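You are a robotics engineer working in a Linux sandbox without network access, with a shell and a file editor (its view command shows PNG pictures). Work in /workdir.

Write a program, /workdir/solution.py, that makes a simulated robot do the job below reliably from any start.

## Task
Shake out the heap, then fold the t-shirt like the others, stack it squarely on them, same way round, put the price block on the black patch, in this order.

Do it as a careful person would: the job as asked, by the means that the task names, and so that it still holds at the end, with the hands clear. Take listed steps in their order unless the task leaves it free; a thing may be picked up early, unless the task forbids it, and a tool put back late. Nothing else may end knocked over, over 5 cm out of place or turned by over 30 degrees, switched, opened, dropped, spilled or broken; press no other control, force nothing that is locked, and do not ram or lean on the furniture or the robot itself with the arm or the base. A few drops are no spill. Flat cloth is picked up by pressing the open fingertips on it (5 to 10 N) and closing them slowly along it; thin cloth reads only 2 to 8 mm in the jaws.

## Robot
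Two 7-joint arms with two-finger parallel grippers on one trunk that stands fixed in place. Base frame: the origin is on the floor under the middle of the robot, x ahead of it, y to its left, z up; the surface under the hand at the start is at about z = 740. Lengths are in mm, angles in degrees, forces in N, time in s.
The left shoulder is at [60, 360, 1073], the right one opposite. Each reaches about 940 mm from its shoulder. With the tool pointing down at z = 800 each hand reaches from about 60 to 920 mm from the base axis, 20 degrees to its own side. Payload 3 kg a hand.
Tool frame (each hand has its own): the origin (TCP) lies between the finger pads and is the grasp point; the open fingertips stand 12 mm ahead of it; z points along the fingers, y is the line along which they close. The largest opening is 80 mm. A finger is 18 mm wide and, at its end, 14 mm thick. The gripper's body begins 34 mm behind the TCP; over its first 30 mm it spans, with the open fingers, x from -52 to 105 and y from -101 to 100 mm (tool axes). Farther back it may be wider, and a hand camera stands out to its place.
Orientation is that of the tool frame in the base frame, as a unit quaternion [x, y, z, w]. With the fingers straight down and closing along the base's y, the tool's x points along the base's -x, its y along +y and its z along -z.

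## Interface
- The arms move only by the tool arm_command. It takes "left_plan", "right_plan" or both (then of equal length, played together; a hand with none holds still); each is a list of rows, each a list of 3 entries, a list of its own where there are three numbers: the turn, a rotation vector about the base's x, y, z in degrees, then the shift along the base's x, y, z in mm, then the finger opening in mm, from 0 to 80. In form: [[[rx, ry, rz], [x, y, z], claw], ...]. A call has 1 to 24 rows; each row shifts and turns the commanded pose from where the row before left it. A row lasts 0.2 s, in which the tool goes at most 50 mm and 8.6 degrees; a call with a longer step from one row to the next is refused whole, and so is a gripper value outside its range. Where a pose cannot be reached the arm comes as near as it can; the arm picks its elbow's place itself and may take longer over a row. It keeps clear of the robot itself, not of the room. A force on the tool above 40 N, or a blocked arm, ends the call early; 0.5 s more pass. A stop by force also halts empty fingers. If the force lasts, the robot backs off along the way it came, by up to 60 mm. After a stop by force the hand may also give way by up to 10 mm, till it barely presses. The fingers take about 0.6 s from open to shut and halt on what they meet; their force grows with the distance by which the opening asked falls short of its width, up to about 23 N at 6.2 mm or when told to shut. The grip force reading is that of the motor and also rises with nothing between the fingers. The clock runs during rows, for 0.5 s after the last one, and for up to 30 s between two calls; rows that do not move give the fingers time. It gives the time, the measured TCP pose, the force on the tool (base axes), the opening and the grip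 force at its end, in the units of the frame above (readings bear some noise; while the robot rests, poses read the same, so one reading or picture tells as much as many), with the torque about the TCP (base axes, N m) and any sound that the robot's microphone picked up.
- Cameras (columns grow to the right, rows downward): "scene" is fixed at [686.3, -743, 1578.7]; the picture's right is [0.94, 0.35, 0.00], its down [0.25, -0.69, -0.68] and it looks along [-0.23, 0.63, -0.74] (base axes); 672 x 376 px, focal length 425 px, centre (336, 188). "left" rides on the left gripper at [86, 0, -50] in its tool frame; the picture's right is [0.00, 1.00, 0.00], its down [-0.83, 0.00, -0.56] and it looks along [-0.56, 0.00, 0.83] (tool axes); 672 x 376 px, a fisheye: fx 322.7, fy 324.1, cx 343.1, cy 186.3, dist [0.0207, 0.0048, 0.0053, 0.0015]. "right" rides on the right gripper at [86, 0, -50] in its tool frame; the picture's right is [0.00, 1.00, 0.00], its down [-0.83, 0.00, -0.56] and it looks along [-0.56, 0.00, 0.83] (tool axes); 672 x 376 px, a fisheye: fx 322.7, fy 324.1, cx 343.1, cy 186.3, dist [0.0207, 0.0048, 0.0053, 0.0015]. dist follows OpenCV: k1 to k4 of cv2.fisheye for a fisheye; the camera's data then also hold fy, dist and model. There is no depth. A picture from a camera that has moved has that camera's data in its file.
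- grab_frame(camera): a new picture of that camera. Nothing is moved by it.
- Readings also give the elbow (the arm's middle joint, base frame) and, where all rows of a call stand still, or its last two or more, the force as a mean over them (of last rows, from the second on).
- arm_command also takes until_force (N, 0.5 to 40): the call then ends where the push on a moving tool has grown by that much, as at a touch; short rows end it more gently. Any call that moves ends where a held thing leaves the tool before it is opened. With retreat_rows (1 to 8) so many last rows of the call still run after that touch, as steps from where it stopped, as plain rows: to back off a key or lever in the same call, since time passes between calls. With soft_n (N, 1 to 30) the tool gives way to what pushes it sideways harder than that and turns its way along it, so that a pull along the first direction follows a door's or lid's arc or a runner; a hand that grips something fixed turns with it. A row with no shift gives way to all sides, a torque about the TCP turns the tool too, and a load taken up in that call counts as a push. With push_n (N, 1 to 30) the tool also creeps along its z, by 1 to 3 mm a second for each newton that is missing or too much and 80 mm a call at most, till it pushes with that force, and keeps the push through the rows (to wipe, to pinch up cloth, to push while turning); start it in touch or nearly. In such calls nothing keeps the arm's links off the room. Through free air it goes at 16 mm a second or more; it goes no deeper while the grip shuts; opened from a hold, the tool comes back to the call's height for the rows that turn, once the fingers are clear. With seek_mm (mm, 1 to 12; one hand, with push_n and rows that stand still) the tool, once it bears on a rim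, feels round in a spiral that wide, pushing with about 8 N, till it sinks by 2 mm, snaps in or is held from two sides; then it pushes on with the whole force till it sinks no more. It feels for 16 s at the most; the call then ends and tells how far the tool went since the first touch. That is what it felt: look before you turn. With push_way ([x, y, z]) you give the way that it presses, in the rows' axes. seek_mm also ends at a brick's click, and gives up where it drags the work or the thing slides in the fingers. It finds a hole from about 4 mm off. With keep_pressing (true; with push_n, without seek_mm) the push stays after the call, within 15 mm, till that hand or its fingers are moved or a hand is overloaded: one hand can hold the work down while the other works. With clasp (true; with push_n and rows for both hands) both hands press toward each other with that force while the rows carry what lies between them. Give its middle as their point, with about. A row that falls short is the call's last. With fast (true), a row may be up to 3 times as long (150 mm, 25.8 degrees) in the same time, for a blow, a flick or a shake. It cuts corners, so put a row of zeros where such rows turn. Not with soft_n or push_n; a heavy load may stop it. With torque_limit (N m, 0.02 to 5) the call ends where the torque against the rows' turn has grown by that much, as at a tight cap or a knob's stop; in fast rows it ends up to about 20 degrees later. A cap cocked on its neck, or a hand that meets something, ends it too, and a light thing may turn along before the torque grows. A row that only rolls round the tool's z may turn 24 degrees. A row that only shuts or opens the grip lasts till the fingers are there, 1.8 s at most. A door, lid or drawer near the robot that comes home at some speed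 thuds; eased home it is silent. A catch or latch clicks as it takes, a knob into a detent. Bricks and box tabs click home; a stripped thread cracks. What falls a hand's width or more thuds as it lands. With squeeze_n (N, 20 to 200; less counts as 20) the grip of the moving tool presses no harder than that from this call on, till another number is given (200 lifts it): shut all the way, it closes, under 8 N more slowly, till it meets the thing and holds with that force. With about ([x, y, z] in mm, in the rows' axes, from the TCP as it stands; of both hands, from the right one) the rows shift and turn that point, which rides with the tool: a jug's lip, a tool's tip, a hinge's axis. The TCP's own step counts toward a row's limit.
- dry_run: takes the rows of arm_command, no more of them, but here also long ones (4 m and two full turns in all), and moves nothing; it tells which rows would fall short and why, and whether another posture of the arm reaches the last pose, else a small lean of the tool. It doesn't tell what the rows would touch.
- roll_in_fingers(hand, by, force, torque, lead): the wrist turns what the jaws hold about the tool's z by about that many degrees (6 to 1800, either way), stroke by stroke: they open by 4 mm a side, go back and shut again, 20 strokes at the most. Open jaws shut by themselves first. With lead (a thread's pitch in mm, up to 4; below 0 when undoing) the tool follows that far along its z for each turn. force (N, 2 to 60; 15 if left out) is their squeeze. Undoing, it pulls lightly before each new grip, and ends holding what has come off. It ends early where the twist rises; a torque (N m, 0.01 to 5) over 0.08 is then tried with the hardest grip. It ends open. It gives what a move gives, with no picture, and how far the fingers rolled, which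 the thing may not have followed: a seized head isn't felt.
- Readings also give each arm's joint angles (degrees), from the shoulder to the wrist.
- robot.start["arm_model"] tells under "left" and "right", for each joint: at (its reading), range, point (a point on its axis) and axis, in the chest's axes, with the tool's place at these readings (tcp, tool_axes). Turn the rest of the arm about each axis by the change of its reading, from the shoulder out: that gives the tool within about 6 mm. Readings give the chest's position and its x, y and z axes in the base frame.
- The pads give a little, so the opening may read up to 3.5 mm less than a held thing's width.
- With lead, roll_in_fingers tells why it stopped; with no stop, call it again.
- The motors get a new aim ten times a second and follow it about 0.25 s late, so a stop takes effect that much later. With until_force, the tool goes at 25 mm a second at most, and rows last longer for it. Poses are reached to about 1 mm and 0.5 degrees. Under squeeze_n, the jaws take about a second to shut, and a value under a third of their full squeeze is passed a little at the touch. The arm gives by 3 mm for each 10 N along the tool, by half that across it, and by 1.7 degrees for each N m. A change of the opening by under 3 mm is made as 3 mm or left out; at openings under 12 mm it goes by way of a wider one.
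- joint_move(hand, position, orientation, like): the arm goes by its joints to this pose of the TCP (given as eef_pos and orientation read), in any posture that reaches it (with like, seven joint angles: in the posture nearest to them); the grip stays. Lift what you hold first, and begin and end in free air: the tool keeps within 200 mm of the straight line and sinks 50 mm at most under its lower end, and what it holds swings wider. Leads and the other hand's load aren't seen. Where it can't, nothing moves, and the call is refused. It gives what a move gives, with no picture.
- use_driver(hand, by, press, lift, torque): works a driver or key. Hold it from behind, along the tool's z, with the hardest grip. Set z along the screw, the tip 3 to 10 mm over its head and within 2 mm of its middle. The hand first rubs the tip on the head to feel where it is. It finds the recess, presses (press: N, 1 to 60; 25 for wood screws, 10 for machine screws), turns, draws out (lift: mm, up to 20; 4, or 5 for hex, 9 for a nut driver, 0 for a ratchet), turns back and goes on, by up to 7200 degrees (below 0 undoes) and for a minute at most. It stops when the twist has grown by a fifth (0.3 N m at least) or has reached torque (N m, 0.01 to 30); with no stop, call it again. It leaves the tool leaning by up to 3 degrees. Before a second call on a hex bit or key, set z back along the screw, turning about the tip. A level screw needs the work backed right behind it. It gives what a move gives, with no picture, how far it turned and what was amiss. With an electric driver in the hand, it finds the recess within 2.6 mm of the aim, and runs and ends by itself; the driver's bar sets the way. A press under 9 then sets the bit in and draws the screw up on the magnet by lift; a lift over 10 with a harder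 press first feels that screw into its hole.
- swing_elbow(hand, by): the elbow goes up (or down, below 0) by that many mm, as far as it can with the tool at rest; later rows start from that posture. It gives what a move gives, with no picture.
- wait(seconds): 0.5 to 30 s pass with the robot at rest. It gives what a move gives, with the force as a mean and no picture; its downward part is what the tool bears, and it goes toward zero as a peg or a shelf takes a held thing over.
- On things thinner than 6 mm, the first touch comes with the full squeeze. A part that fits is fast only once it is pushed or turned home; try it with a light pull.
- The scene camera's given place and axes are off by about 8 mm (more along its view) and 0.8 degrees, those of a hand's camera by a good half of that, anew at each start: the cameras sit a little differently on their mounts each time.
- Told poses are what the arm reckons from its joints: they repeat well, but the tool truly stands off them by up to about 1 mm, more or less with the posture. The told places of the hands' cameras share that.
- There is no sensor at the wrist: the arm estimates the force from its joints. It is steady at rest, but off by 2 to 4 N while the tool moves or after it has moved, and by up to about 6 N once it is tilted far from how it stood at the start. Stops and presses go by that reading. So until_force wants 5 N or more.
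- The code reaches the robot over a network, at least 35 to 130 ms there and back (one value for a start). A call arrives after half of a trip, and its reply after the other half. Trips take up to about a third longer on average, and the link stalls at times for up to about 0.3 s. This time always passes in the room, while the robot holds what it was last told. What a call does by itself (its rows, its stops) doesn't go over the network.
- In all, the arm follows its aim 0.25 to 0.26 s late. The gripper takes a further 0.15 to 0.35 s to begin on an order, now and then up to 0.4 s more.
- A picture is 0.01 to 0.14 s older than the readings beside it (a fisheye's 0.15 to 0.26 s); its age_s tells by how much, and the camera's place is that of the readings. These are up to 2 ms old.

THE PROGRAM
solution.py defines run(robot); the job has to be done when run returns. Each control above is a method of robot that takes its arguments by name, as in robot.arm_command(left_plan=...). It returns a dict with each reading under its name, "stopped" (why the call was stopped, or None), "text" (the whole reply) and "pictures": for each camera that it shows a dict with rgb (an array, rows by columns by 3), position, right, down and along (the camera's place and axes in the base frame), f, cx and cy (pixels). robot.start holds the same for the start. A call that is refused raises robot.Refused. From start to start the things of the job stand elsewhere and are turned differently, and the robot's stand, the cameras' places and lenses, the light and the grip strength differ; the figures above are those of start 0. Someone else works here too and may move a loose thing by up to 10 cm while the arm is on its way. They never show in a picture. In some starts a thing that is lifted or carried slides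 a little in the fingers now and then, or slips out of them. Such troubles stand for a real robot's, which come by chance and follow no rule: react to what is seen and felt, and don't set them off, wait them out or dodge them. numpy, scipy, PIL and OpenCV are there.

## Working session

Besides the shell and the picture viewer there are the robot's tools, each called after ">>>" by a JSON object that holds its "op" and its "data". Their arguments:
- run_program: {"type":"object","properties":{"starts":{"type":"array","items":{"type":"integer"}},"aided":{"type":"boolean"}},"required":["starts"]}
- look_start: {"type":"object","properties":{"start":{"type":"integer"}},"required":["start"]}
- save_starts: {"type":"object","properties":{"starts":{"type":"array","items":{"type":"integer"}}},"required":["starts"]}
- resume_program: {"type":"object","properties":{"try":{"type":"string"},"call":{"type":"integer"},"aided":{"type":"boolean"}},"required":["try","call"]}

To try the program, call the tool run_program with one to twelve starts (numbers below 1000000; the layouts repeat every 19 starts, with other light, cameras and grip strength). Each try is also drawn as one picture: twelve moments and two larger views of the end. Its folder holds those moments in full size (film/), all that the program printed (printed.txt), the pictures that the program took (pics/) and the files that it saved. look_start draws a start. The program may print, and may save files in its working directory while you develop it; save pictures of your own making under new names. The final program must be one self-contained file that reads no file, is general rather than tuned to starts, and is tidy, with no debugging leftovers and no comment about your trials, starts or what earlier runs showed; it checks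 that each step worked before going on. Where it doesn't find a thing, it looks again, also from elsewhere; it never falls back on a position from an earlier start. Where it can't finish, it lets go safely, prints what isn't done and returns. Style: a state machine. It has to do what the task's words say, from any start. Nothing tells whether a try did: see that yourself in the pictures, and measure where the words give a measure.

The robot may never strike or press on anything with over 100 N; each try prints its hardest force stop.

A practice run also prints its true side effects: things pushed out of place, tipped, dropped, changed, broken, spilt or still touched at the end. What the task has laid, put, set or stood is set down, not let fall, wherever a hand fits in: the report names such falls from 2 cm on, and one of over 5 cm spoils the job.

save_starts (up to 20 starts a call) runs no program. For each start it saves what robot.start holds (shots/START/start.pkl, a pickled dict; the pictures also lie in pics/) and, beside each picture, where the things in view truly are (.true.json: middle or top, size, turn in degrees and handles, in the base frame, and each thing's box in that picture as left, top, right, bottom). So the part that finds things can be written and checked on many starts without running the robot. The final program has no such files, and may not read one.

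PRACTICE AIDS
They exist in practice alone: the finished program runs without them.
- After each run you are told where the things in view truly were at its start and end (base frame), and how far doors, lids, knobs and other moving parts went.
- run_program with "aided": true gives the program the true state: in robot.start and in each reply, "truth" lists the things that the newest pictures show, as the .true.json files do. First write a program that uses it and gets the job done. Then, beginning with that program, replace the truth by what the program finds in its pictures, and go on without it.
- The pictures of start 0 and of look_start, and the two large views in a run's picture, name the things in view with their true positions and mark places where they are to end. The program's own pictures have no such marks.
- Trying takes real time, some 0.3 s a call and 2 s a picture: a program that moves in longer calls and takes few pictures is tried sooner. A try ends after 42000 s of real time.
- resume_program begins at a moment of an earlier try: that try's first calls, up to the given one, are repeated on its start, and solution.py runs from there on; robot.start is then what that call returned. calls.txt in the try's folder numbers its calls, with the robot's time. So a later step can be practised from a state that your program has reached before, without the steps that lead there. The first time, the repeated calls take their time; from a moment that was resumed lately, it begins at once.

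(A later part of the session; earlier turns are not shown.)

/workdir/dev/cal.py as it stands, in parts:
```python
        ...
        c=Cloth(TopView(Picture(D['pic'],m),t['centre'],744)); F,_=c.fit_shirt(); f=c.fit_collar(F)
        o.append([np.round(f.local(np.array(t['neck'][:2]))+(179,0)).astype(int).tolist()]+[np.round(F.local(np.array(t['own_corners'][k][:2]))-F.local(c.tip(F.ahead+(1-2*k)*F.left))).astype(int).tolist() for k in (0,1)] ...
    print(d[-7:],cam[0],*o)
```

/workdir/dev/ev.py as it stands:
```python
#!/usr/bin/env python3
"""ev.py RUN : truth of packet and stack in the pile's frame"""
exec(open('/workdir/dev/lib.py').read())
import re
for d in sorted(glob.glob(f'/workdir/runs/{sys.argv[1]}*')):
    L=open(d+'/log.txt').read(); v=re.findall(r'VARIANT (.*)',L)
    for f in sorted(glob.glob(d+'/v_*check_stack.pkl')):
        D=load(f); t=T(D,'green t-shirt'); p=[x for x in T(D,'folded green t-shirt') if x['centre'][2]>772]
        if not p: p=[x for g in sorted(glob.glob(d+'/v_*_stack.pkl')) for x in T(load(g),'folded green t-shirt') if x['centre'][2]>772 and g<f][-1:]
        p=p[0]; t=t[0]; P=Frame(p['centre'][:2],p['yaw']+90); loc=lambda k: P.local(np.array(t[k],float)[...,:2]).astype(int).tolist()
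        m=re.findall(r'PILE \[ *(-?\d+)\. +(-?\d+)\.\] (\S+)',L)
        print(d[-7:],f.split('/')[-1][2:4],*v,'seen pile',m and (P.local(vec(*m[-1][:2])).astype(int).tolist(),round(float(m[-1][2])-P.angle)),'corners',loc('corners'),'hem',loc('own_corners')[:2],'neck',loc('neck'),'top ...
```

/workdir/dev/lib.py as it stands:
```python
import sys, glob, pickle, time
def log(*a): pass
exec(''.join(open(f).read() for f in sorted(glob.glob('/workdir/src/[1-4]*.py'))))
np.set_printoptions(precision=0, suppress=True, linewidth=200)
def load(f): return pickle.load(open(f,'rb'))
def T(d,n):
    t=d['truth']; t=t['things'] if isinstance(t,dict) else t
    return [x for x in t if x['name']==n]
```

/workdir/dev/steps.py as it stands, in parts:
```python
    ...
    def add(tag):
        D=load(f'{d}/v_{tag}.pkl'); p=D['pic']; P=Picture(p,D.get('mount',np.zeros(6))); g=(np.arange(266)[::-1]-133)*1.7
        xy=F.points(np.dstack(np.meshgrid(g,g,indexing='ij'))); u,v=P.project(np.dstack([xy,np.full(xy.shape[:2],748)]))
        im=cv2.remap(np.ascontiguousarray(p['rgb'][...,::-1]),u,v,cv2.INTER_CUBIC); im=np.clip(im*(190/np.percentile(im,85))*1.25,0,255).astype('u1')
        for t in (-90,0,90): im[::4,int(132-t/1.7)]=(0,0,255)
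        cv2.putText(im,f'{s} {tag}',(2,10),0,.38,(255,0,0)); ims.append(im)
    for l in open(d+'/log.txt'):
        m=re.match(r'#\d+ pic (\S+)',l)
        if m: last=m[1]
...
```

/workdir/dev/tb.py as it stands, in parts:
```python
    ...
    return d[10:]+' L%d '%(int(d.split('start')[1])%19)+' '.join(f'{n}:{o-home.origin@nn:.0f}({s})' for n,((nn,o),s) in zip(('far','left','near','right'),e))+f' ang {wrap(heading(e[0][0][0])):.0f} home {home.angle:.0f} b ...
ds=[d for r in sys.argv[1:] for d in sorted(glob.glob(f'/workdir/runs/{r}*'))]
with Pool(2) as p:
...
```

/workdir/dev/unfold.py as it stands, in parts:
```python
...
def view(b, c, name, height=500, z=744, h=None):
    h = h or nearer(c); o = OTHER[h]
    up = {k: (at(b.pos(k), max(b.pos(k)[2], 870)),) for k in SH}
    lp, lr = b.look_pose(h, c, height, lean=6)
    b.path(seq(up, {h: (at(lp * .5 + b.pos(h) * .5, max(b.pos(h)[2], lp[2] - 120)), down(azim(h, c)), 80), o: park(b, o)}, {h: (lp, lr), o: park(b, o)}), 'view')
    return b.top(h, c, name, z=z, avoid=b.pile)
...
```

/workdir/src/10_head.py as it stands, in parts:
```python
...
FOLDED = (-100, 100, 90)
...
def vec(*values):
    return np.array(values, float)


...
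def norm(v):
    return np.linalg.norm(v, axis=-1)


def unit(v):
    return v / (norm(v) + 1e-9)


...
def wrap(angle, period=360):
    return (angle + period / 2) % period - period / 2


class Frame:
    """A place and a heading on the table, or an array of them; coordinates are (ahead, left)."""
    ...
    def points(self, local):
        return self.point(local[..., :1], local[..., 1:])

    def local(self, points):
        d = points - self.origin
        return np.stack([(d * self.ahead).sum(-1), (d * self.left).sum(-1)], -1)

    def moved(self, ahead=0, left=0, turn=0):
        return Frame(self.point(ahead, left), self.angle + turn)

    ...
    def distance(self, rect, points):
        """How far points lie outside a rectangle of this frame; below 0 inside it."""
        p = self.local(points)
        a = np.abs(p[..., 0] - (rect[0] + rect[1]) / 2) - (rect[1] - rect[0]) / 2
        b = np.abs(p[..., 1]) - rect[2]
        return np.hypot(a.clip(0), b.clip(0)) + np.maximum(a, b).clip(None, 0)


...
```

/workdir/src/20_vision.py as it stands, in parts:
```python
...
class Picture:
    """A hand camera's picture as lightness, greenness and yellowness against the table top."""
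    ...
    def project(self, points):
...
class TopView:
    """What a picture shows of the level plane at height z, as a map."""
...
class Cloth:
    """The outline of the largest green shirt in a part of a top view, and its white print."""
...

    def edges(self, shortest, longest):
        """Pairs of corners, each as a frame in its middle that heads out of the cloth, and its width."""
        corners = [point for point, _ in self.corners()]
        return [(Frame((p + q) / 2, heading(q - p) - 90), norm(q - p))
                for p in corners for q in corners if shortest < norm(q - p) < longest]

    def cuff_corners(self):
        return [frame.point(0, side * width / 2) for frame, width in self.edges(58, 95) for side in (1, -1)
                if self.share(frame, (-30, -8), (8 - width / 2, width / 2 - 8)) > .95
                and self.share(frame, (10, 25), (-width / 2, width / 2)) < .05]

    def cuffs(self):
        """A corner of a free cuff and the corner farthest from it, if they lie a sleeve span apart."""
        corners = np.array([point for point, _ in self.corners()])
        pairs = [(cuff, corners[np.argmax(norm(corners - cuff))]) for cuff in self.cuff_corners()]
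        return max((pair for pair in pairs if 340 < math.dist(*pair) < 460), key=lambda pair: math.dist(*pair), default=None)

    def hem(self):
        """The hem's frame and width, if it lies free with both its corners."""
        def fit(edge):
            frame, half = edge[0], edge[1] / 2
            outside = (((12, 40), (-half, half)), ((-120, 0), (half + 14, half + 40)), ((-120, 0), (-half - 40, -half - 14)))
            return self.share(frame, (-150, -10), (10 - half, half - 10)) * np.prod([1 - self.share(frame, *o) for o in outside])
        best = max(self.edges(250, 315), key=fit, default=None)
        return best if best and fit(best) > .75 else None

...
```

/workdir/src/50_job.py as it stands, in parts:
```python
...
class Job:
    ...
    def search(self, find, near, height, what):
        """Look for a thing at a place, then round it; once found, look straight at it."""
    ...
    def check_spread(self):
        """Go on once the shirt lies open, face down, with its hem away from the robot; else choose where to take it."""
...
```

>>> {"op": "run_program", "data": {"starts": [112,113,114,115,116,117,118,119,120,121,122,123], "aided": true}}

```text
start 112: the program ran to its end; ended at 334 s after 280 calls; force stops 0; side effects: none; picture: runs/048_start112/film.png
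truly, at the start (base frame, mm): green t-shirt middle [649.0, 357.0, 775.0], its own corners (two of the hem, then the upper outer ends) [[629.0, 259.0, 742.0], [678.0, 336.0, 741.0], [743.0, 395.0, 741.0], [545.0, 366.0, 741.0]], the middle of its top edge [653.0, 462.0, 748.0], 22% lying open; price block middle [640.0, -222.0, 755.0], turned -42.0 degrees; black patch top [793.0, -296.0, 754.0], turned -47.0 degrees; folded green t-shirt middle [915.0, -186.0, 782.0], turned -45.0 degrees; pine display board middle [880.0, -214.0, 747.0], turned -47.0 degrees; folded green t-shirt middle [916.0, -178.0, 762.0], turned -48.0 degrees
truly, at the end (base frame, mm): green t-shirt middle [906.0, -167.0, 805.0], its own corners (two of the hem, then the upper outer ends) [[927.0, -74.0, 803.0], [968.0, -143.0, 806.0], [972.0, -165.0, 804.0], [932.0, -152.0, 810.0]], the middle of its top edge [968.0, -82.0, 794.0], 31% lying open; price block middle [793.0, -285.0, 769.0], turned -43.0 degrees; black patch top [798.0, -282.0, 754.0], turned -42.0 degrees; pine display board middle [879.0, -194.0, 747.0], turned -42.0 degrees; folded green t-shirt middle [913.0, -162.0, 782.0], turned -41.0 degrees; folded green t-shirt middle [913.0, -154.0, 762.0], turned -44.0 degrees
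Done

start 113: the program ran to its end; ended at 368 s after 304 calls; force stops 0; side effects: none; picture: runs/048_start113/film.png
truly, at the start (base frame, mm): green t-shirt middle [644.0, 549.0, 775.0], its own corners (two of the hem, then the upper outer ends) [[594.0, 463.0, 742.0], [665.0, 520.0, 741.0], [745.0, 555.0, 741.0], [549.0, 590.0, 741.0]], the middle of its top edge [681.0, 647.0, 748.0], 23% lying open; price block middle [629.0, -55.0, 755.0], turned -34.0 degrees; black patch top [764.0, -170.0, 754.0], turned -49.0 degrees
truly, at the end (base frame, mm): green t-shirt middle [885.0, -69.0, 805.0], its own corners (two of the hem, then the upper outer ends) [[899.0, 21.0, 798.0], [975.0, -56.0, 798.0], [954.0, -85.0, 809.0], [925.0, -60.0, 821.0]], the middle of its top edge [954.0, 10.0, 794.0], 30% lying open; price block middle [760.0, -164.0, 769.0], turned -49.0 degrees; black patch top [768.0, -164.0, 754.0], turned -48.0 degrees; desk lamp middle [736.0, -651.0, 1088.0], turned -135.0 degrees; desk lamp switch middle [754.0, -735.0, 882.0], slid to -0.0 (shut 0.0, open 2.0); pine display board middle [857.0, -83.0, 747.0], turned -48.0 degrees; top left craft chest drawer middle [656.0, -700.0, 693.0], slid to 0.0 (shut 0.0, open 343.0); folded green t-shirt middle [893.0, -56.0, 782.0], turned -47.0 degrees
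truly, parts that move: desk lamp switch slides from 0 (shut) to 2 (open) mm: -0 at the start, -0 to -0 on the way, -0 at the end; top left craft chest drawer slides from 0 (shut) to 343 (open) mm: 0 at the start, 0 to 0 on the way, 0 at the end
Done

start 114: the program ran to its end; ended at 313 s after 238 calls; force stops 0; side effects: none; picture: runs/048_start114/film.png
truly, at the start (base frame, mm): green t-shirt middle [748.0, 158.0, 775.0], its own corners (two of the hem, then the upper outer ends) [[649.0, 172.0, 742.0], [728.0, 127.0, 741.0], [791.0, 66.0, 741.0], [750.0, 262.0, 741.0]], the middle of its top edge [853.0, 161.0, 748.0], 23% lying open; price block middle [343.0, -235.0, 755.0], turned -92.0 degrees; black patch top [413.0, -412.0, 754.0], turned -90.0 degrees; folded green t-shirt middle [578.0, -417.0, 782.0], turned -89.0 degrees; folded green t-shirt middle [584.0, -411.0, 762.0], turned -92.0 degrees; pine display board middle [533.0, -413.0, 747.0], turned -90.0 degrees
truly, at the end (base frame, mm): green t-shirt middle [564.0, -424.0, 805.0], its own corners (two of the hem, then the upper outer ends) [[641.0, -384.0, 797.0], [627.0, -501.0, 803.0], [599.0, -432.0, 802.0], [611.0, -385.0, 806.0]], the middle of its top edge [668.0, -433.0, 794.0], 31% lying open; price block middle [415.0, -413.0, 769.0], turned -94.0 degrees; black patch top [419.0, -414.0, 754.0], turned -93.0 degrees; folded green t-shirt middle [583.0, -425.0, 782.0], turned -91.0 degrees; folded green t-shirt middle [589.0, -420.0, 762.0], turned -94.0 degrees; pine display board middle [538.0, -420.0, 747.0], turned -93.0 degrees
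Done

start 115: the program ran to its end; ended at 1061 s after 757 calls; force stops 0; side effects: none; picture: runs/048_start115/film.png
truly, at the start (base frame, mm): green t-shirt middle [677.0, 442.0, 775.0], its own corners (two of the hem, then the upper outer ends) [[641.0, 349.0, 742.0], [703.0, 416.0, 741.0], [776.0, 464.0, 741.0], [577.0, 467.0, 741.0]], the middle of its top edge [698.0, 545.0, 748.0], 23% lying open; price block middle [630.0, -193.0, 755.0], turned -63.0 degrees; black patch top [780.0, -320.0, 754.0], turned -46.0 degrees; folded green t-shirt middle [901.0, -207.0, 782.0], turned -44.0 degrees; folded green t-shirt middle [902.0, -199.0, 762.0], turned -47.0 degrees; pine display board middle [866.0, -236.0, 747.0], turned -46.0 degrees
truly, at the end (base frame, mm): green t-shirt middle [891.0, -212.0, 806.0], its own corners (two of the hem, then the upper outer ends) [[911.0, -130.0, 797.0], [994.0, -214.0, 806.0], [955.0, -191.0, 805.0], [864.0, -174.0, 810.0]], the middle of its top edge [947.0, -123.0, 794.0], 30% lying open; price block middle [780.0, -318.0, 769.0], turned -44.0 degrees; black patch top [785.0, -314.0, 754.0], turned -44.0 degrees; pine display board middle [868.0, -228.0, 747.0], turned -44.0 degrees; folded green t-shirt middle [902.0, -199.0, 782.0], turned -43.0 degrees; folded green t-shirt middle [903.0, -190.0, 762.0], turned -46.0 degrees
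Done

start 116: the program ran to its end; ended at 343 s after 252 calls; force stops 1, the hardest at 40 N; side effects: none; picture: runs/048_start116/film.png
truly, at the start (base frame, mm): green t-shirt middle [664.0, 80.0, 775.0], its own corners (two of the hem, then the upper outer ends) [[580.0, 27.0, 742.0], [669.0, 44.0, 741.0], [756.0, 38.0, 741.0], [599.0, 161.0, 741.0]], the middle of its top edge [743.0, 150.0, 748.0], 23% lying open; price block middle [315.0, -329.0, 755.0], turned -98.0 degrees; black patch top [336.0, -526.0, 754.0], turned -98.0 degrees; folded green t-shirt middle [499.0, -553.0, 782.0], turned -97.0 degrees; folded green t-shirt middle [504.0, -549.0, 762.0], turned -99.0 degrees; pine display board middle [455.0, -543.0, 747.0], turned -98.0 degrees
truly, at the end (base frame, mm): green t-shirt middle [497.0, -555.0, 805.0], its own corners (two of the hem, then the upper outer ends) [[592.0, -521.0, 799.0], [572.0, -610.0, 803.0], [529.0, -608.0, 803.0], [489.0, -544.0, 811.0]], the middle of its top edge [598.0, -559.0, 795.0], 29% lying open; price block middle [342.0, -528.0, 769.0], turned -97.0 degrees; black patch top [345.0, -528.0, 754.0], turned -98.0 degrees; folded green t-shirt middle [507.0, -554.0, 782.0], turned -96.0 degrees; folded green t-shirt middle [513.0, -550.0, 762.0], turned -99.0 degrees; pine display board middle [464.0, -544.0, 747.0], turned -98.0 degrees
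fetch_board: stopped in row 2 (right hand): the force on the tool passed its limit at 40 N (the readings are from after the stop); the commanded pose is now the measured one
Done

start 117: the program ran to its end; ended at 344 s after 293 calls; force stops 0; side effects: none; picture: runs/048_start117/film.png
truly, at the start (base frame, mm): green t-shirt middle [660.0, 389.0, 775.0], its own corners (two of the hem, then the upper outer ends) [[617.0, 299.0, 742.0], [683.0, 362.0, 741.0], [760.0, 403.0, 741.0], [562.0, 423.0, 741.0]], the middle of its top edge [689.0, 490.0, 748.0], 23% lying open; price block middle [616.0, -195.0, 755.0], turned -60.0 degrees; black patch top [835.0, -304.0, 754.0], turned -35.0 degrees
truly, at the end (base frame, mm): green t-shirt middle [968.0, -173.0, 805.0], its own corners (two of the hem, then the upper outer ends) [[938.0, -75.0, 798.0], [1059.0, -128.0, 800.0], [988.0, -141.0, 800.0], [980.0, -147.0, 817.0]], the middle of its top edge [1003.0, -78.0, 794.0], 32% lying open; price block middle [910.0, -315.0, 769.0], turned -21.0 degrees; black patch top [903.0, -314.0, 754.0], turned -23.0 degrees; pine display board middle [949.0, -204.0, 747.0], turned -23.0 degrees; folded green t-shirt middle [970.0, -164.0, 782.0], turned -22.0 degrees; folded green t-shirt middle [964.0, -155.0, 762.0], turned -24.0 degrees
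Not done: slide the board back to its place
Done

start 118: the program ran to its end; ended at 337 s after 286 calls; force stops 0; side effects: none; picture: runs/048_start118/film.png
truly, at the start (base frame, mm): green t-shirt middle [679.0, 406.0, 775.0], its own corners (two of the hem, then the upper outer ends) [[628.0, 319.0, 742.0], [700.0, 376.0, 741.0], [780.0, 411.0, 741.0], [583.0, 447.0, 741.0]], the middle of its top edge [716.0, 504.0, 748.0], 22% lying open; price block middle [648.0, -203.0, 755.0], turned -49.0 degrees; black patch top [805.0, -335.0, 754.0], turned -39.0 degrees; folded green t-shirt middle [913.0, -210.0, 782.0], turned -38.0 degrees; pine display board middle [881.0, -242.0, 747.0], turned -39.0 degrees; folded green t-shirt middle [910.0, -200.0, 762.0], turned -41.0 degrees
truly, at the end (base frame, mm): green t-shirt middle [910.0, -203.0, 805.0], its own corners (two of the hem, then the upper outer ends) [[896.0, -103.0, 799.0], [1002.0, -190.0, 804.0], [992.0, -204.0, 812.0], [928.0, -187.0, 800.0]], the middle of its top edge [978.0, -118.0, 795.0], 33% lying open; price block middle [807.0, -324.0, 769.0], turned -38.0 degrees; black patch top [812.0, -324.0, 754.0], turned -36.0 degrees; pine display board middle [884.0, -227.0, 747.0], turned -36.0 degrees; folded green t-shirt middle [913.0, -194.0, 782.0], turned -35.0 degrees; folded green t-shirt middle [910.0, -184.0, 762.0], turned -38.0 degrees
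Done

start 119: the program ran to its end; ended at 349 s after 279 calls; force stops 0; side effects: none; picture: runs/048_start119/film.png
truly, at the start (base frame, mm): green t-shirt middle [683.0, 422.0, 775.0], its own corners (two of the hem, then the upper outer ends) [[608.0, 356.0, 742.0], [693.0, 387.0, 741.0], [781.0, 395.0, 741.0], [605.0, 491.0, 741.0]], the middle of its top edge [749.0, 503.0, 748.0], 22% lying open; price block middle [653.0, -217.0, 755.0], turned -40.0 degrees; black patch top [831.0, -316.0, 754.0], turned -41.0 degrees; folded green t-shirt middle [942.0, -193.0, 782.0], turned -39.0 degrees; pine display board middle [910.0, -225.0, 747.0], turned -41.0 degrees; folded green t-shirt middle [940.0, -184.0, 762.0], turned -42.0 degrees
truly, at the end (base frame, mm): green t-shirt middle [931.0, -193.0, 804.0], its own corners (two of the hem, then the upper outer ends) [[942.0, -100.0, 801.0], [1040.0, -192.0, 801.0], [1002.0, -176.0, 803.0], [894.0, -158.0, 809.0]], the middle of its top edge [986.0, -103.0, 794.0], 33% lying open; price block middle [828.0, -312.0, 769.0], turned -39.0 degrees; black patch top [834.0, -310.0, 754.0], turned -39.0 degrees; pine display board middle [909.0, -216.0, 747.0], turned -39.0 degrees; folded green t-shirt middle [941.0, -183.0, 782.0], turned -38.0 degrees; folded green t-shirt middle [939.0, -173.0, 762.0], turned -40.0 degrees
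Done

start 120: the program ran to its end; ended at 311 s after 239 calls; force stops 0; side effects: none; picture: runs/048_start120/film.png
truly, at the start (base frame, mm): green t-shirt middle [795.0, 184.0, 775.0], its own corners (two of the hem, then the upper outer ends) [[695.0, 177.0, 742.0], [782.0, 150.0, 741.0], [856.0, 103.0, 741.0], [776.0, 286.0, 741.0]], the middle of its top edge [897.0, 208.0, 748.0], 22% lying open; price block middle [303.0, -232.0, 755.0], turned -89.0 degrees; black patch top [342.0, -414.0, 754.0], turned -96.0 degrees; folded green t-shirt middle [505.0, -435.0, 782.0], turned -95.0 degrees; folded green t-shirt middle [511.0, -431.0, 762.0], turned -97.0 degrees; pine display board middle [461.0, -427.0, 747.0], turned -96.0 degrees
truly, at the end (base frame, mm): green t-shirt middle [501.0, -440.0, 804.0], its own corners (two of the hem, then the upper outer ends) [[595.0, -400.0, 800.0], [576.0, -508.0, 801.0], [506.0, -441.0, 800.0], [550.0, -397.0, 804.0]], the middle of its top edge [598.0, -469.0, 794.0], 30% lying open; price block middle [341.0, -415.0, 769.0], turned -97.0 degrees; black patch top [347.0, -415.0, 754.0], turned -96.0 degrees; folded green t-shirt middle [511.0, -437.0, 782.0], turned -95.0 degrees; folded green t-shirt middle [516.0, -433.0, 762.0], turned -98.0 degrees; pine display board middle [467.0, -429.0, 747.0], turned -96.0 degrees
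Done

start 121: the program ran to its end; ended at 354 s after 261 calls; force stops 0; side effects: none; picture: runs/048_start121/film.png
truly, at the start (base frame, mm): green t-shirt middle [718.0, 173.0, 775.0], its own corners (two of the hem, then the upper outer ends) [[619.0, 163.0, 742.0], [707.0, 139.0, 741.0], [782.0, 95.0, 741.0], [695.0, 275.0, 741.0]], the middle of its top edge [819.0, 202.0, 748.0], 23% lying open; price block middle [366.0, -252.0, 755.0], turned -103.0 degrees; black patch top [405.0, -427.0, 754.0], turned -96.0 degrees; folded green t-shirt middle [569.0, -448.0, 782.0], turned -95.0 degrees; folded green t-shirt middle [574.0, -444.0, 762.0], turned -97.0 degrees; pine display board middle [524.0, -440.0, 747.0], turned -96.0 degrees
truly, at the end (base frame, mm): green t-shirt middle [561.0, -442.0, 807.0], its own corners (two of the hem, then the upper outer ends) [[641.0, -414.0, 800.0], [617.0, -488.0, 802.0], [603.0, -448.0, 802.0], [587.0, -383.0, 814.0]], the middle of its top edge [664.0, -445.0, 794.0], 30% lying open; price block middle [404.0, -424.0, 769.0], turned -97.0 degrees; black patch top [409.0, -425.0, 754.0], turned -96.0 degrees; folded green t-shirt middle [572.0, -445.0, 782.0], turned -94.0 degrees; folded green t-shirt middle [578.0, -440.0, 762.0], turned -97.0 degrees; pine display board middle [528.0, -437.0, 747.0], turned -96.0 degrees
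Done

start 122: the program ran to its end; ended at 343 s after 280 calls; force stops 0; side effects: none; picture: runs/048_start122/film.png
truly, at the start (base frame, mm): green t-shirt middle [678.0, 419.0, 775.0], its own corners (two of the hem, then the upper outer ends) [[634.0, 330.0, 742.0], [701.0, 391.0, 741.0], [779.0, 432.0, 741.0], [580.0, 454.0, 741.0]], the middle of its top edge [708.0, 520.0, 748.0], 23% lying open; price block middle [631.0, -215.0, 755.0], turned -20.0 degrees; black patch top [800.0, -281.0, 754.0], turned -54.0 degrees; folded green t-shirt middle [936.0, -188.0, 782.0], turned -53.0 degrees; pine display board middle [897.0, -211.0, 747.0], turned -54.0 degrees; folded green t-shirt middle [937.0, -182.0, 762.0], turned -56.0 degrees
truly, at the end (base frame, mm): green t-shirt middle [932.0, -189.0, 806.0], its own corners (two of the hem, then the upper outer ends) [[967.0, -104.0, 803.0], [987.0, -182.0, 805.0], [957.0, -196.0, 807.0], [931.0, -162.0, 807.0]], the middle of its top edge [1019.0, -128.0, 794.0], 31% lying open; price block middle [800.0, -274.0, 769.0], turned -52.0 degrees; black patch top [806.0, -273.0, 754.0], turned -53.0 degrees; pine display board middle [901.0, -200.0, 747.0], turned -53.0 degrees; folded green t-shirt middle [939.0, -176.0, 782.0], turned -52.0 degrees; folded green t-shirt middle [940.0, -170.0, 762.0], turned -54.0 degrees
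Done

start 123: the program ran to its end; ended at 347 s after 295 calls; force stops 0; side effects: none; picture: runs/048_start123/film.png
truly, at the start (base frame, mm): green t-shirt middle [602.0, 368.0, 775.0], its own corners (two of the hem, then the upper outer ends) [[552.0, 282.0, 742.0], [623.0, 339.0, 741.0], [703.0, 374.0, 741.0], [506.0, 409.0, 741.0]], the middle of its top edge [638.0, 467.0, 748.0], 23% lying open; price block middle [621.0, -187.0, 755.0], turned -49.0 degrees; black patch top [825.0, -307.0, 754.0], turned -43.0 degrees; pine display board middle [907.0, -219.0, 747.0], turned -43.0 degrees; folded green t-shirt middle [940.0, -189.0, 782.0], turned -42.0 degrees
truly, at the end (base frame, mm): green t-shirt middle [928.0, -184.0, 804.0], its own corners (two of the hem, then the upper outer ends) [[913.0, -79.0, 798.0], [1033.0, -176.0, 799.0], [969.0, -190.0, 798.0], [930.0, -154.0, 805.0]], the middle of its top edge [992.0, -98.0, 794.0], 33% lying open; price block middle [818.0, -294.0, 769.0], turned -40.0 degrees; black patch top [821.0, -293.0, 754.0], turned -40.0 degrees; pine display board middle [898.0, -201.0, 747.0], turned -40.0 degrees; folded green t-shirt middle [930.0, -169.0, 782.0], turned -39.0 degrees; folded green t-shirt middle [929.0, -160.0, 762.0], turned -42.0 degrees
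Done
```

```bash
cd /workdir && python3 dev/st.py /tmp/a.png 048 && python3 dev/ev.py 048 | cut -c1-150; grep -H "TROUBLE\|SHELF" runs/048_start*/log.txt | cut -c10-160; echo; grep "^BOARD\|^SLIDE\|^HOME\|== park\|== place" runs/048_start117/log.txt | uniq -c | cut -c1-100 | head -60
```

```text
tart112 40 0 seen pile ([0, 0], 0) corners [[-96, -83], [86, -80], [81, 104], [-92, 85]] hem [[74, 47], [49, -28]] neck [94, 11] top 822 mid [-8, 1]
tart113 42 0 seen pile ([-4, 4], 0) corners [[-96, -81], [93, -76], [73, 91], [-102, 74]] hem [[57, 51], [59, -56]] neck [88, 7] top 826 mid [-14, -3]
tart114 39 0 seen pile ([0, 0], -1) corners [[-99, 91], [-102, -84], [78, -88], [81, 80]] hem [[57, 42], [45, -73]] neck [84, -5] top 824 mid [-18, 1]
tart115 99 0 seen pile ([-1, 0], 2) corners [[-95, -83], [85, -71], [77, 86], [-101, 77]] hem [[55, 42], [52, -76]] neck [85, 20] top 828 mid [-17, 0]
tart116 40 0 seen pile ([-2, 0], 0) corners [[-92, 83], [-92, -90], [88, -81], [73, 87]] hem [[79, 41], [70, -49]] neck [89, 4] top 822 mid [-11, -1]
tart117 41 0 seen pile ([-1, 0], 0) corners [[-93, -98], [86, -94], [78, 96], [-98, 76]] hem [[70, 61], [66, -69]] neck [92, 0] top 826 mid [-8, -2]
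tart118 42 0 seen pile ([-1, -3], 0) corners [[-98, -88], [86, -94], [91, 87], [-94, 87]] hem [[63, 66], [54, -70]] neck [98, -9] top 821 mid [-9, -2]
tart119 41 0 seen pile ([-4, 0], 0) corners [[-102, -93], [77, -88], [78, 98], [-104, 83]] hem [[66, 50], [52, -83]] neck [90, 14] top 823 mid [-14, 3
tart120 39 0 seen pile ([0, 0], -1) corners [[-100, -86], [71, -107], [75, 89], [-86, 87]] hem [[80, 44], [71, -64]] neck [88, -23] top 824 mid [-10, 
tart121 41 0 seen pile ([1, 0], 0) corners [[-92, 86], [-94, -88], [91, -77], [81, 90]] hem [[66, 35], [48, -38]] neck [91, 7] top 827 mid [-10, 2]
tart122 43 0 seen pile ([-2, -1], 1) corners [[-96, -82], [81, -101], [83, 85], [-99, 79]] hem [[65, 40], [33, -32]] neck [91, -10] top 829 mid [-13, 
tart123 44 0 seen pile ([0, -1], 1) corners [[-94, -97], [90, -90], [79, 91], [-98, 80]] hem [[58, 71], [59, -84]] neck [94, -2] top 823 mid [-12, -8]
start116/log.txt:TROUBLE stopped in row 2 (right hand): the force on the tool passed its limit at 40 N (the readings are from after the stop); the comm
start123/log.txt:SHELF -6

      1 BOARD [ 835. -303.] 54.5 -121 356 104
      1 SLIDE [ 835. -303.] 54 -> [ 721. -153.] 38 drag
      1 BOARD [ 722. -156.] 38.7 -73 201 46
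      1 SLIDE [ 722. -156.] 39 -> [804. -42.] 39 push
      1 BOARD [802. -50.] 36.0 -184 172 175
      1 SLIDE [802. -50.] 36 -> [590. -20.] 23 drag
      1 BOARD [599. -18.] 22.4 1 24 32
      1 HOME [ 79. 292.] -31.8
      1 SLIDE [600. -19.] 23 -> [623.  14.] 23 drag
      1 HOME [114. 291.] -32.7
      1 SLIDE [620.  12.] 22 -> [ 722. -149.] 38 drag
      1 HOME [ 64. 148.] -16.6
      1 SLIDE [ 724. -142.] 38 -> [ 832. -304.] 54 drag
      1 HOME [5. 5.] 0.4
      1 == place_block (after call 246)
      1 == place_block (after call 267)
```

View /tmp/a.png

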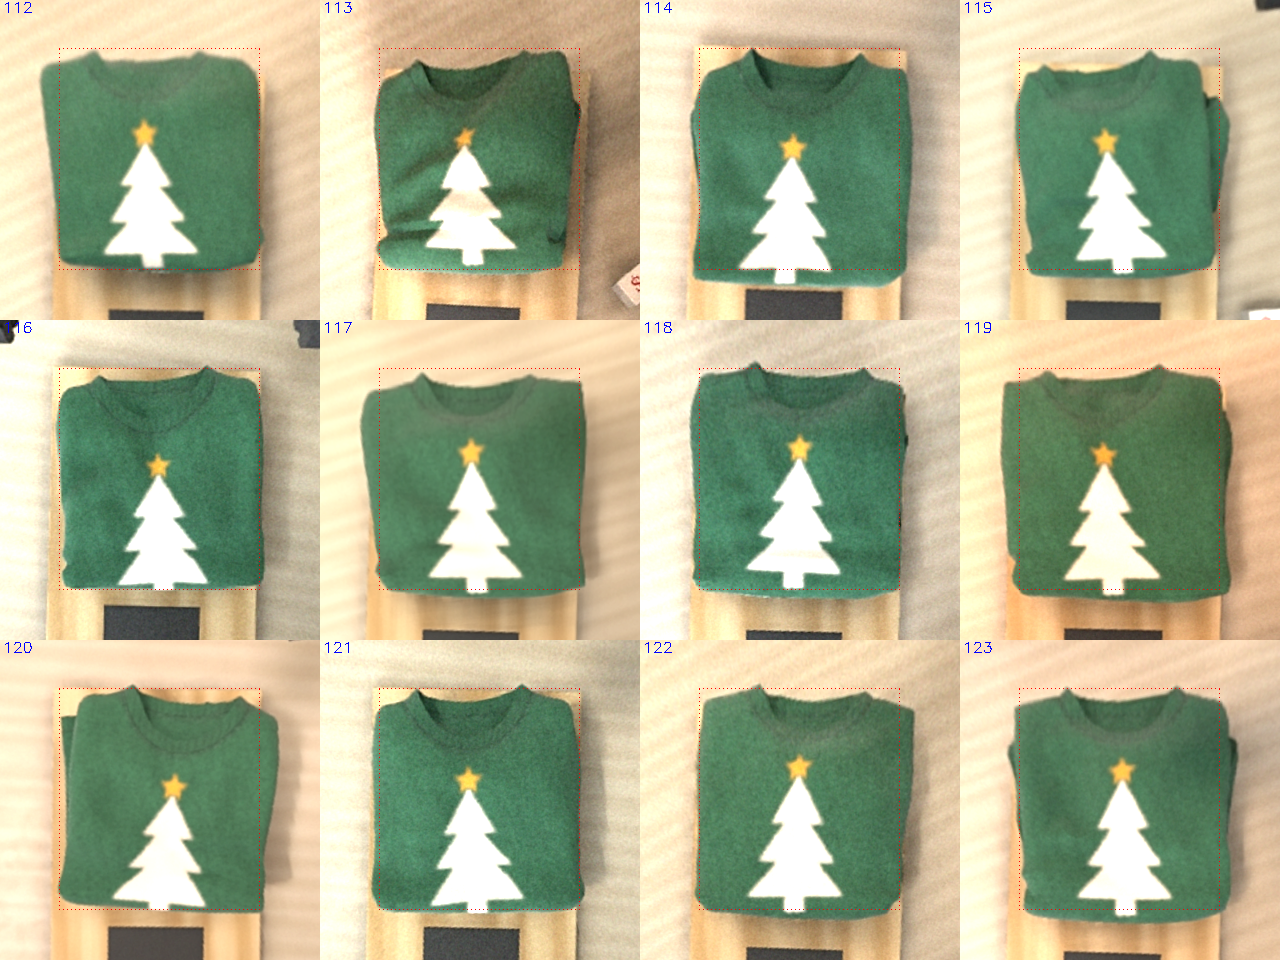

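```bash
cd /workdir && sed -n '/== place_block/,$p' runs/048_start117/log.txt | sed -E 's/\|l [^|]*//; s/ q\[.*//' | cut -c1-130 | grep -v "pic " | head -32; python3 - <<'EOF'
exec(open('/workdir/dev/lib.py').read())
for f in sorted(glob.glob('/workdir/runs/048_start117/v_*'))[-9:]:
    D=load(f); print(f[-24:],[(x['top'],x['yaw']) for x in T(D,'black patch')],[x['centre'] for x in T(D,'price block')])
EOF
grep -B7 -A12 "TROUBLE" runs/048_start116/log.txt | sed -E 's/\|l [^|]*//' | cut -c1-170; grep "^==\|^STRAIGHT\|^PACKET\|^STACK" runs/048_start115/log.txt | grep -v "fold_\|check_sides\|_board" | sed -E 's/\(after.*//' | cut -c1-200 | tr '\n' ' ' | fold -w 4000
```

```text
== place_block (after call 246)
#248 [1419s 308] place_block/see_block/search/look |r [645,-186,937] Fz-0.3 w80.0
#251 [1421s 311] place_block |r [615,-192,890] Fz-0.7 w80.0
#254 [1423s 312] place_block |r [614,-194,811] Fz-1.0 w80.0
#256 [1425s 315] place_block |r [616,-194,759] Fz-0.1 w80.0
#258 [1426s 316] place_block |r [616,-194,759] Fz-0.1 w49.9
#260 [1444s 319] place_block |r [830,-300,784] Fz0.0 w49.1
#262 [1450s 320] place_block |r [830,-300,784] Fz0.7 w49.1
      >> stopped in row 3 (right hand): the force on the tool changed by as much as was asked; the commanded pose now lies on the 
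#264 [1452s 322] place_block |r [829,-299,874] Fz-0.9 w72.2
== check_block (after call 264)
#266 [1453s 325] check_block/see_block/search/look |r [794,-301,957] Fz-0.9 w80.0
BLOCK [-19.  80.] 76
== place_block (after call 267)
#269 [1455s 326] place_block/see_block/search/look |r [787,-304,957] Fz-0.2 w80.0
#272 [1457s 328] place_block |r [825,-304,890] Fz-0.5 w80.0
#275 [1458s 329] place_block |r [825,-304,824] Fz-0.1 w80.0
#277 [1460s 332] place_block |r [825,-304,774] Fz-1.1 w80.0
#279 [1462s 333] place_block |r [825,-304,775] Fz1.1 w51.5
#281 [1465s 335] place_block |r [903,-315,785] Fz3.5 w51.1
#283 [1467s 336] place_block |r [904,-315,786] Fz-0.6 w51.1
      >> stopped in row 3 (right hand): the force on the tool changed by as much as was asked; the commanded pose now lies on the 
#285 [1478s 338] place_block |r [903,-315,875] Fz0.3 w72.2
== check_block (after call 285)
#287 [1480s 341] check_block/see_block/search/look |r [815,-321,972] Fz-1.0 w80.0
BLOCK [-2.  5.] -90
#290 [1482s 342] check_block/look |r [821,-203,1001] Fz-0.5 w80.0
#293 [1484s 344] park |r [610,-360,940] Fz-0.7 w80.0
17/v_44_return_board.pkl [([728.0, -141.0, 754.0], -52.0)] [[616.0, -195.0, 755.0]]
17/v_45_return_board.pkl [([835.0, -297.0, 754.0], -35.0)] [[616.0, -195.0, 755.0]]
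117/v_46_place_block.pkl [([835.0, -297.0, 754.0], -35.0)] [[616.0, -195.0, 755.0]]
117/v_47_place_block.pkl [([835.0, -297.0, 754.0], -35.0)] [[616.0, -195.0, 755.0]]
117/v_48_check_block.pkl [([907.0, -316.0, 754.0], -22.0)] [[827.0, -303.0, 767.0]]
117/v_49_place_block.pkl [([907.0, -316.0, 754.0], -22.0)] [[827.0, -303.0, 767.0]]
117/v_50_place_block.pkl [([907.0, -316.0, 754.0], -22.0)] [[827.0, -303.0, 767.0]]
117/v_51_check_block.pkl [([903.0, -314.0, 754.0], -23.0)] [[910.0, -315.0, 769.0]]
117/v_52_check_block.pkl [([903.0, -314.0, 754.0], -23.0)] [[910.0, -315.0, 769.0]]
#165 pic 33_fetch_board right 775.0 0.28 [[411, -46, 751], [422, -99, 746], [482, -120, 751], [522, -50, 747], [413, -62, 742]]
BOARD [ 405. -333.] 5.2 -6 50 25
SLIDE [ 405. -333.] 5 -> [ 440. -330.] 5 push
#167 [1052s 241] fetch_board/slide_board/drag_board |r [390,-325,768] Fz8.0 w65.6 q[-7,15,11,156,-8,24,6] Ey-365
#169 [1053s 242] fetch_board/slide_board/drag_board |r [390,-325,768] Fz16.8 w65.6 q[-7,15,11,156,-8,24,6] Ey-365
#171 [1055s 243] fetch_board/slide_board/drag_board |r [392,-326,768] Fz0.5 w65.6 q[-7,15,11,156,-8,24,6] Ey-365
      >> stopped in row 2 (right hand): the force on the tool passed its limit at 40 N (the readings are from after the stop); the commanded pose is now the measured one
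TROUBLE stopped in row 2 (right hand): the force on the tool passed its limit at 40 N (the readings are from after the stop); the commanded pose is now the measured one
#173 [1056s 244] let_go |r [392,-326,880] Fz-1.0 w65.6 q[-8,-8,15,158,3,44,-2] Ey-345
== fetch_board (after call 173)
#175 [1057s 246] fetch_board/see_board/search/look |r [472,-326,1036] Fz0.1 w79.6 q[-9,-4,13,126,1,85,-1] Ey-350
#176 pic 34_fetch_board right 775.0 0.28 [[411, -46, 751], [422, -99, 746], [482, -120, 751], [522, -50, 747], [413, -62, 742]]
BOARD [ 406. -333.] 5.5 -5 49 26
== stack (after call 176)
#178 [1059s 249] stack/see_pile/look |r [596,-315,1038] Fz-1.2 w79.6 q[-7,17,13,98,-3,92,2] Ey-362
#179 pic 35_stack right 775.0 0.28 [[411, -46, 751], [422, -99, 746], [482, -120, 751], [522, -50, 747], [413, -62, 742]]
PILE [ 569. -324.] 6.3
#181 [1061s 251] stack/see_packet/see_cloth/look |r [522,-48,1006] Fz-0.1 w79.6 q[12,24,26,95,-8,90,6] Ey-283
#182 [1062s 254] stack/see_packet/see_cloth/look/straighten |r [522,-48,1006] Fz-0.9 w79.6 q[33,22,1,95,0,90,0] Ey-252
#183 pic 36_stack right 775.0 0.28 [[411, -46, 751], [422, -99, 746], [482, -120, 751], [522, -50, 747], [413, -62, 742]]
== survey  == check_spread  == draw_out  == check_spread  == shake_out  == check_spread  == calibrate  == check_spread  == draw_out  == check_spread  == shake_out  == check_spread  == shake_out  == check_spread  == draw_out  == check_spread  == draw_out  == check_spread  == draw_out  == check_spread  == shake_out  == check_spread  == draw_out  == check_spread  == shake_out  == check_spread  == shake_out  == check_spread  == draw_out  == check_spread  == shake_out  == check_spread  == shake_out  == check_spread  == draw_out  == check_spread  == shake_out  == check_spread  == shake_out  == check_spread  == shake_out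  == check_spread  == draw_out  == check_spread  == shake_out  == check_spread  == shake_out  == check_spread  == check_strip  STRAIGHT [600. 191.] -27.4 165 [(-150, 82, -82), (-95, 82, -82), (-40, 83, -83), (15, 86, -83), (70, 87, -81), (125, 85, -77), (180, 80, -66)] 188 collar 0 hem 153 == check_packet  PACKET [519. 237.] -28 192 176 fill 0.9 == stack  PACKET [519. 237.] -28 191 175 fill 0.89 == check_stack  STACK [-107.  -97.] [91. 91.] print 3776 [-57.   3.] == place_block  == check_block  
```

```bash
cd /workdir && cat > dev/sp.py <<'EOF'
#!/usr/bin/env python3
"""sp.py out RUN_startN [cols] : the check_spread pictures in the work frame, with the next state"""
exec(open('/workdir/dev/lib.py').read())
import re
d='/workdir/runs/'+sys.argv[2]; n=int(sys.argv[3]) if sys.argv[3:] else 7
F=Frame(*load(sorted(glob.glob(d+'/job_*check_spread.pkl'))[0])['work']); ims=[]; L=open(d+'/log.txt').read()
for part in L.split('== check_spread')[1:]:
    tag=re.findall(r'pic (\S+)',part.split('==')[0])[-1]; nxt=re.search(r'== (\w+)',part); m=re.search(r'SPREAD \[.*?\] (\S+) (\S+) (None|\(array)',part); pr=re.search(r'print (\d+) margin (\S+)',part)
    D=load(f'{d}/v_{tag}.pkl'); P=Picture(D['pic'],D['mount']); g=(np.arange(220)[::-1]-110)*2.7
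    xy=F.points(np.dstack(np.meshgrid(g,g,indexing='ij'))); u,v=P.project(np.dstack([xy,np.full(xy.shape[:2],748)]))
    im=cv2.remap(np.ascontiguousarray(D['pic']['rgb'][...,::-1]),u,v,cv2.INTER_AREA); im=np.clip(im*(190/np.percentile(im,85))*1.25,0,255).astype('u1')
    for h in re.findall(r'\|([lr]) \[(-?\d+),(-?\d+),(7\d\d)\]',(re.findall(r'.*(?:shake_out|draw_out)\S*/pinch .*',part)+['',''])[1]):
        a,b=F.local(vec(*h[1:3])); cv2.circle(im,(int(110-b/2.7),int(110-a/2.7)),3,(0,0,255) if h[0]=='l' else (255,0,0),-1)
    if m: cv2.putText(im,f'{tag[:3]} {m[2]} {"hem" if m[3]!="None" else ""} p{pr[1]} m{pr[2]}',(2,10),0,.38,(255,0,0))
    cv2.putText(im,nxt[1] if nxt else '',(2,215),0,.38,(255,0,0)); ims.append(im)
while len(ims)%n: ims.append(np.zeros_like(ims[0]))
cv2.imwrite(sys.argv[1],np.vstack([np.hstack(ims[i:i+n]) for i in range(0,len(ims),n)]))
EOF
python3 dev/sp.py /tmp/a.png 048_start115; grep -B3 -A1 "row 3" runs/047_start103/log.txt | sed -E 's/\|l [^|]*//' | cut -c1-120
```

```text
#249 [1595s 340] place_block |r [629,-214,768] Fz-0.3 w49.4 q[4,36,10,117,-12,27,-47] Ey-329
#251 [1598s 343] place_block |r [790,-273,793] Fz-0.6 w48.9 q[4,54,4,77,-4,49,-28] Ey-333
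#253 [1600s 345] place_block |r [790,-273,793] Fz0.2 w48.9 q[4,54,4,77,-4,49,-28] Ey-333
      >> stopped in row 3 (right hand): the force on the tool changed by as much as was asked; the commanded pose now li
#255 [1602s 347] place_block |r [790,-274,883] Fz-1.4 w72.0 q[4,45,4,79,-4,56,-28] Ey-336
```

View /tmp/a.png

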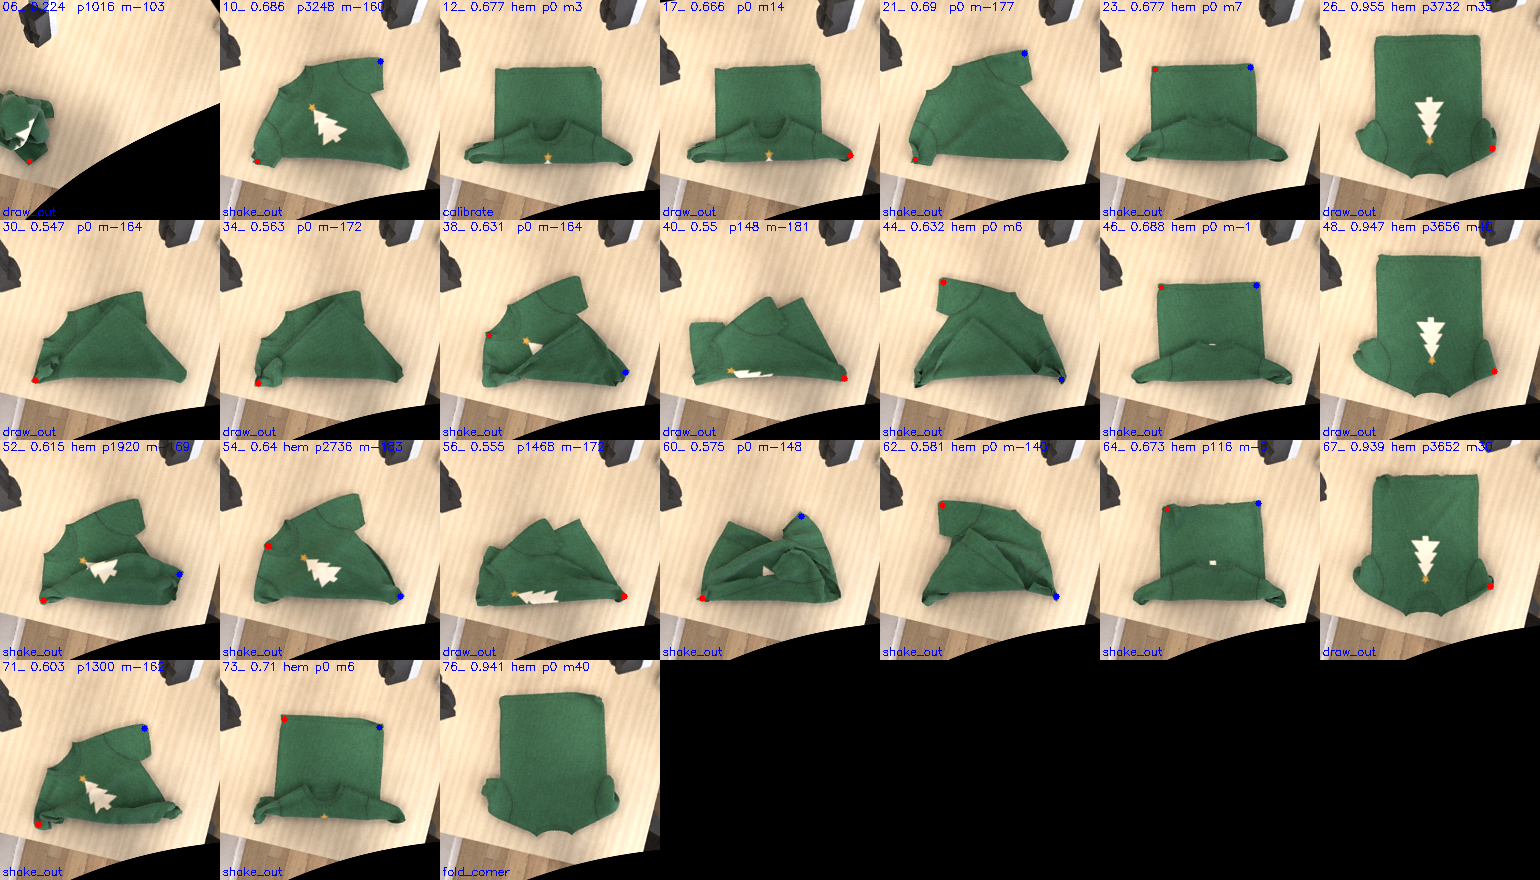

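```bash
cd /workdir && cat > dev/hs.py <<'EOF'
#!/usr/bin/env python3
"""hs.py RUN... : hem and cuff finders against the truth on the check_spread pictures"""
exec(open('/workdir/dev/lib.py').read())
from multiprocessing import Pool
def one(d):
    out=[]; J=sorted(glob.glob(d+'/job_*check_spread.pkl'))
    if not J: return out
    j=load(J[0]); W=Frame(*j['work']); B=Frame(*j['home'])
    for f in sorted(glob.glob(d+'/v_*check_spread.pkl'))[1:]:
        D=load(f); t=T(D,'green t-shirt')
        if not t: continue
        oc=np.array(t[0]['own_corners'],float); view=TopView(Picture(D['pic'],D.get('mount',np.zeros(6))),W.origin,744)
        try: c=Cloth(view,B.moved(165).distance(FOLDED,view.xy)>60)
        except Trouble: continue
        if not c.whole: continue
        hem=c.hem(); cu=c.cuffs(W.ahead) if c.cuffs.__code__.co_argcount>1 else c.cuffs()
        true_hem=norm(oc[0,:2]-oc[1,:2])>255 and abs(unit(oc[0,:2]-oc[1,:2])@W.ahead)<.4 and W.local(oc[:2,:2].mean(0))[0]>60
        hk='none'
        if hem and abs(wrap(hem[0].angle-W.angle,180))<60: hk=('ok' if norm(hem[0].origin-oc[:2,:2].mean(0))<30 else 'FALSE')+(' far' if hem[0].ahead@W.ahead>0 else ' near')
        ck='none' if cu is None else 'ok' if min(max(norm(cu[0]-oc[2,:2]),norm(cu[1]-oc[3,:2])),max(norm(cu[1]-oc[2,:2]),norm(cu[0]-oc[3,:2])))<85 else 'FALSE'
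        out.append((('truehem ' if true_hem else 'other ')+'hem:'+hk+('' if hk=='ok far' else ' cuffs:'+ck),d[14:]+'/'+f.split('v_')[1][:3]))
    return out
ds=[d for r in sys.argv[1:] for d in sorted(glob.glob(f'/workdir/runs/{r}*'))]
with Pool(2) as p: R=sum(p.map(one,ds),[])
for k,n in sorted(Counter(k for k,_ in R).items()): print(n,k,*([x.replace('_start','/') for kk,x in R if kk==k][:8] if n<25 else []))
EOF
python3 dev/hs.py 039 044 045 047 048
python3 - <<'EOF'
p='/workdir/src/20_vision.py'; s=open(p).read()
def rep(a,b):
    global s
    assert s.count(a)==1,(s.count(a),a); s=s.replace(a,b)
rep('''    def edges(self, shortest, longest):''','''    def edges(self, shortest, longest, widest=.4):''')
rep('''        corners = [point for point, _ in self.corners()]
        return [(Frame''','''        corners = [point for point, _ in self.corners(widest)]
        return [(Frame''')
rep('''    def cuffs(self):
        """A corner of a free cuff and the corner farthest from it, if they lie a sleeve span apart."""
        corners = np.array([point for point, _ in self.corners()])
        pairs = [(cuff, corners[np.argmax(norm(corners - cuff))]) for cuff in self.cuff_corners()]
        return max((pair for pair in pairs if 340 < math.dist(*pair) < 460), key=lambda pair: math.dist(*pair), default=None)
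''','''    def cuffs(self, ahead):
        """A free cuff's corner, or else the corner farthest ahead, and the one a sleeve span from it."""
        corners = np.array([point for point, _ in self.corners()] or [self.centre])
        free = sorted(self.cuff_corners(), key=lambda corner: -corner @ ahead) + [corners[np.argmax(corners @ ahead)]]
        pairs = [(cuff, corners[np.argmax(norm(corners - cuff))]) for cuff in free]
        return next((pair for pair in pairs if 340 < math.dist(*pair) < 460), None)
''')
rep("self.edges(250, 315), key=fit","self.edges(250, 315) + self.edges(250, 315, .46), key=fit")
open(p,'w').write(s)
EOF
echo; python3 dev/hs.py 039 044 045 047 048
```

```text
1 other hem:FALSE far cuffs:FALSE 039/74/28_
13 other hem:none cuffs:FALSE 039/57/48_ 039/74/32_ 044/82/36_ 044/82/38_ 044/82/66_ 044/82/68_ 044/82/80_ 045/103/45_
17 other hem:none cuffs:none 039/57/41_ 039/57/44_ 039/74/24_ 044/82/32_ 044/82/62_ 044/82/70_ 044/82/74_ 044/92/22_
31 other hem:none cuffs:ok
2 other hem:ok far 039/64/22_ 039/64/24_
5 truehem hem:none cuffs:FALSE 039/64/20_ 045/104/10_ 045/104/15_ 045/96/18_ 048/112/18_
2 truehem hem:none cuffs:none 039/64/12_ 044/78/12_
1 truehem hem:none cuffs:ok 039/57/54_
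186 truehem hem:ok far

1 other hem:FALSE far cuffs:FALSE 039/74/28_
13 other hem:none cuffs:FALSE 039/57/48_ 039/74/32_ 044/82/36_ 044/82/38_ 044/82/62_ 044/82/66_ 044/82/68_ 044/82/74_
10 other hem:none cuffs:none 039/57/41_ 039/57/44_ 039/74/24_ 044/82/32_ 044/82/70_ 044/92/22_ 044/92/26_ 045/103/62_
38 other hem:none cuffs:ok
2 other hem:ok far 039/64/22_ 039/64/24_
4 truehem hem:none cuffs:FALSE 039/64/12_ 044/78/12_ 045/104/10_ 045/104/15_
1 truehem hem:none cuffs:ok 045/96/18_
189 truehem hem:ok far
```

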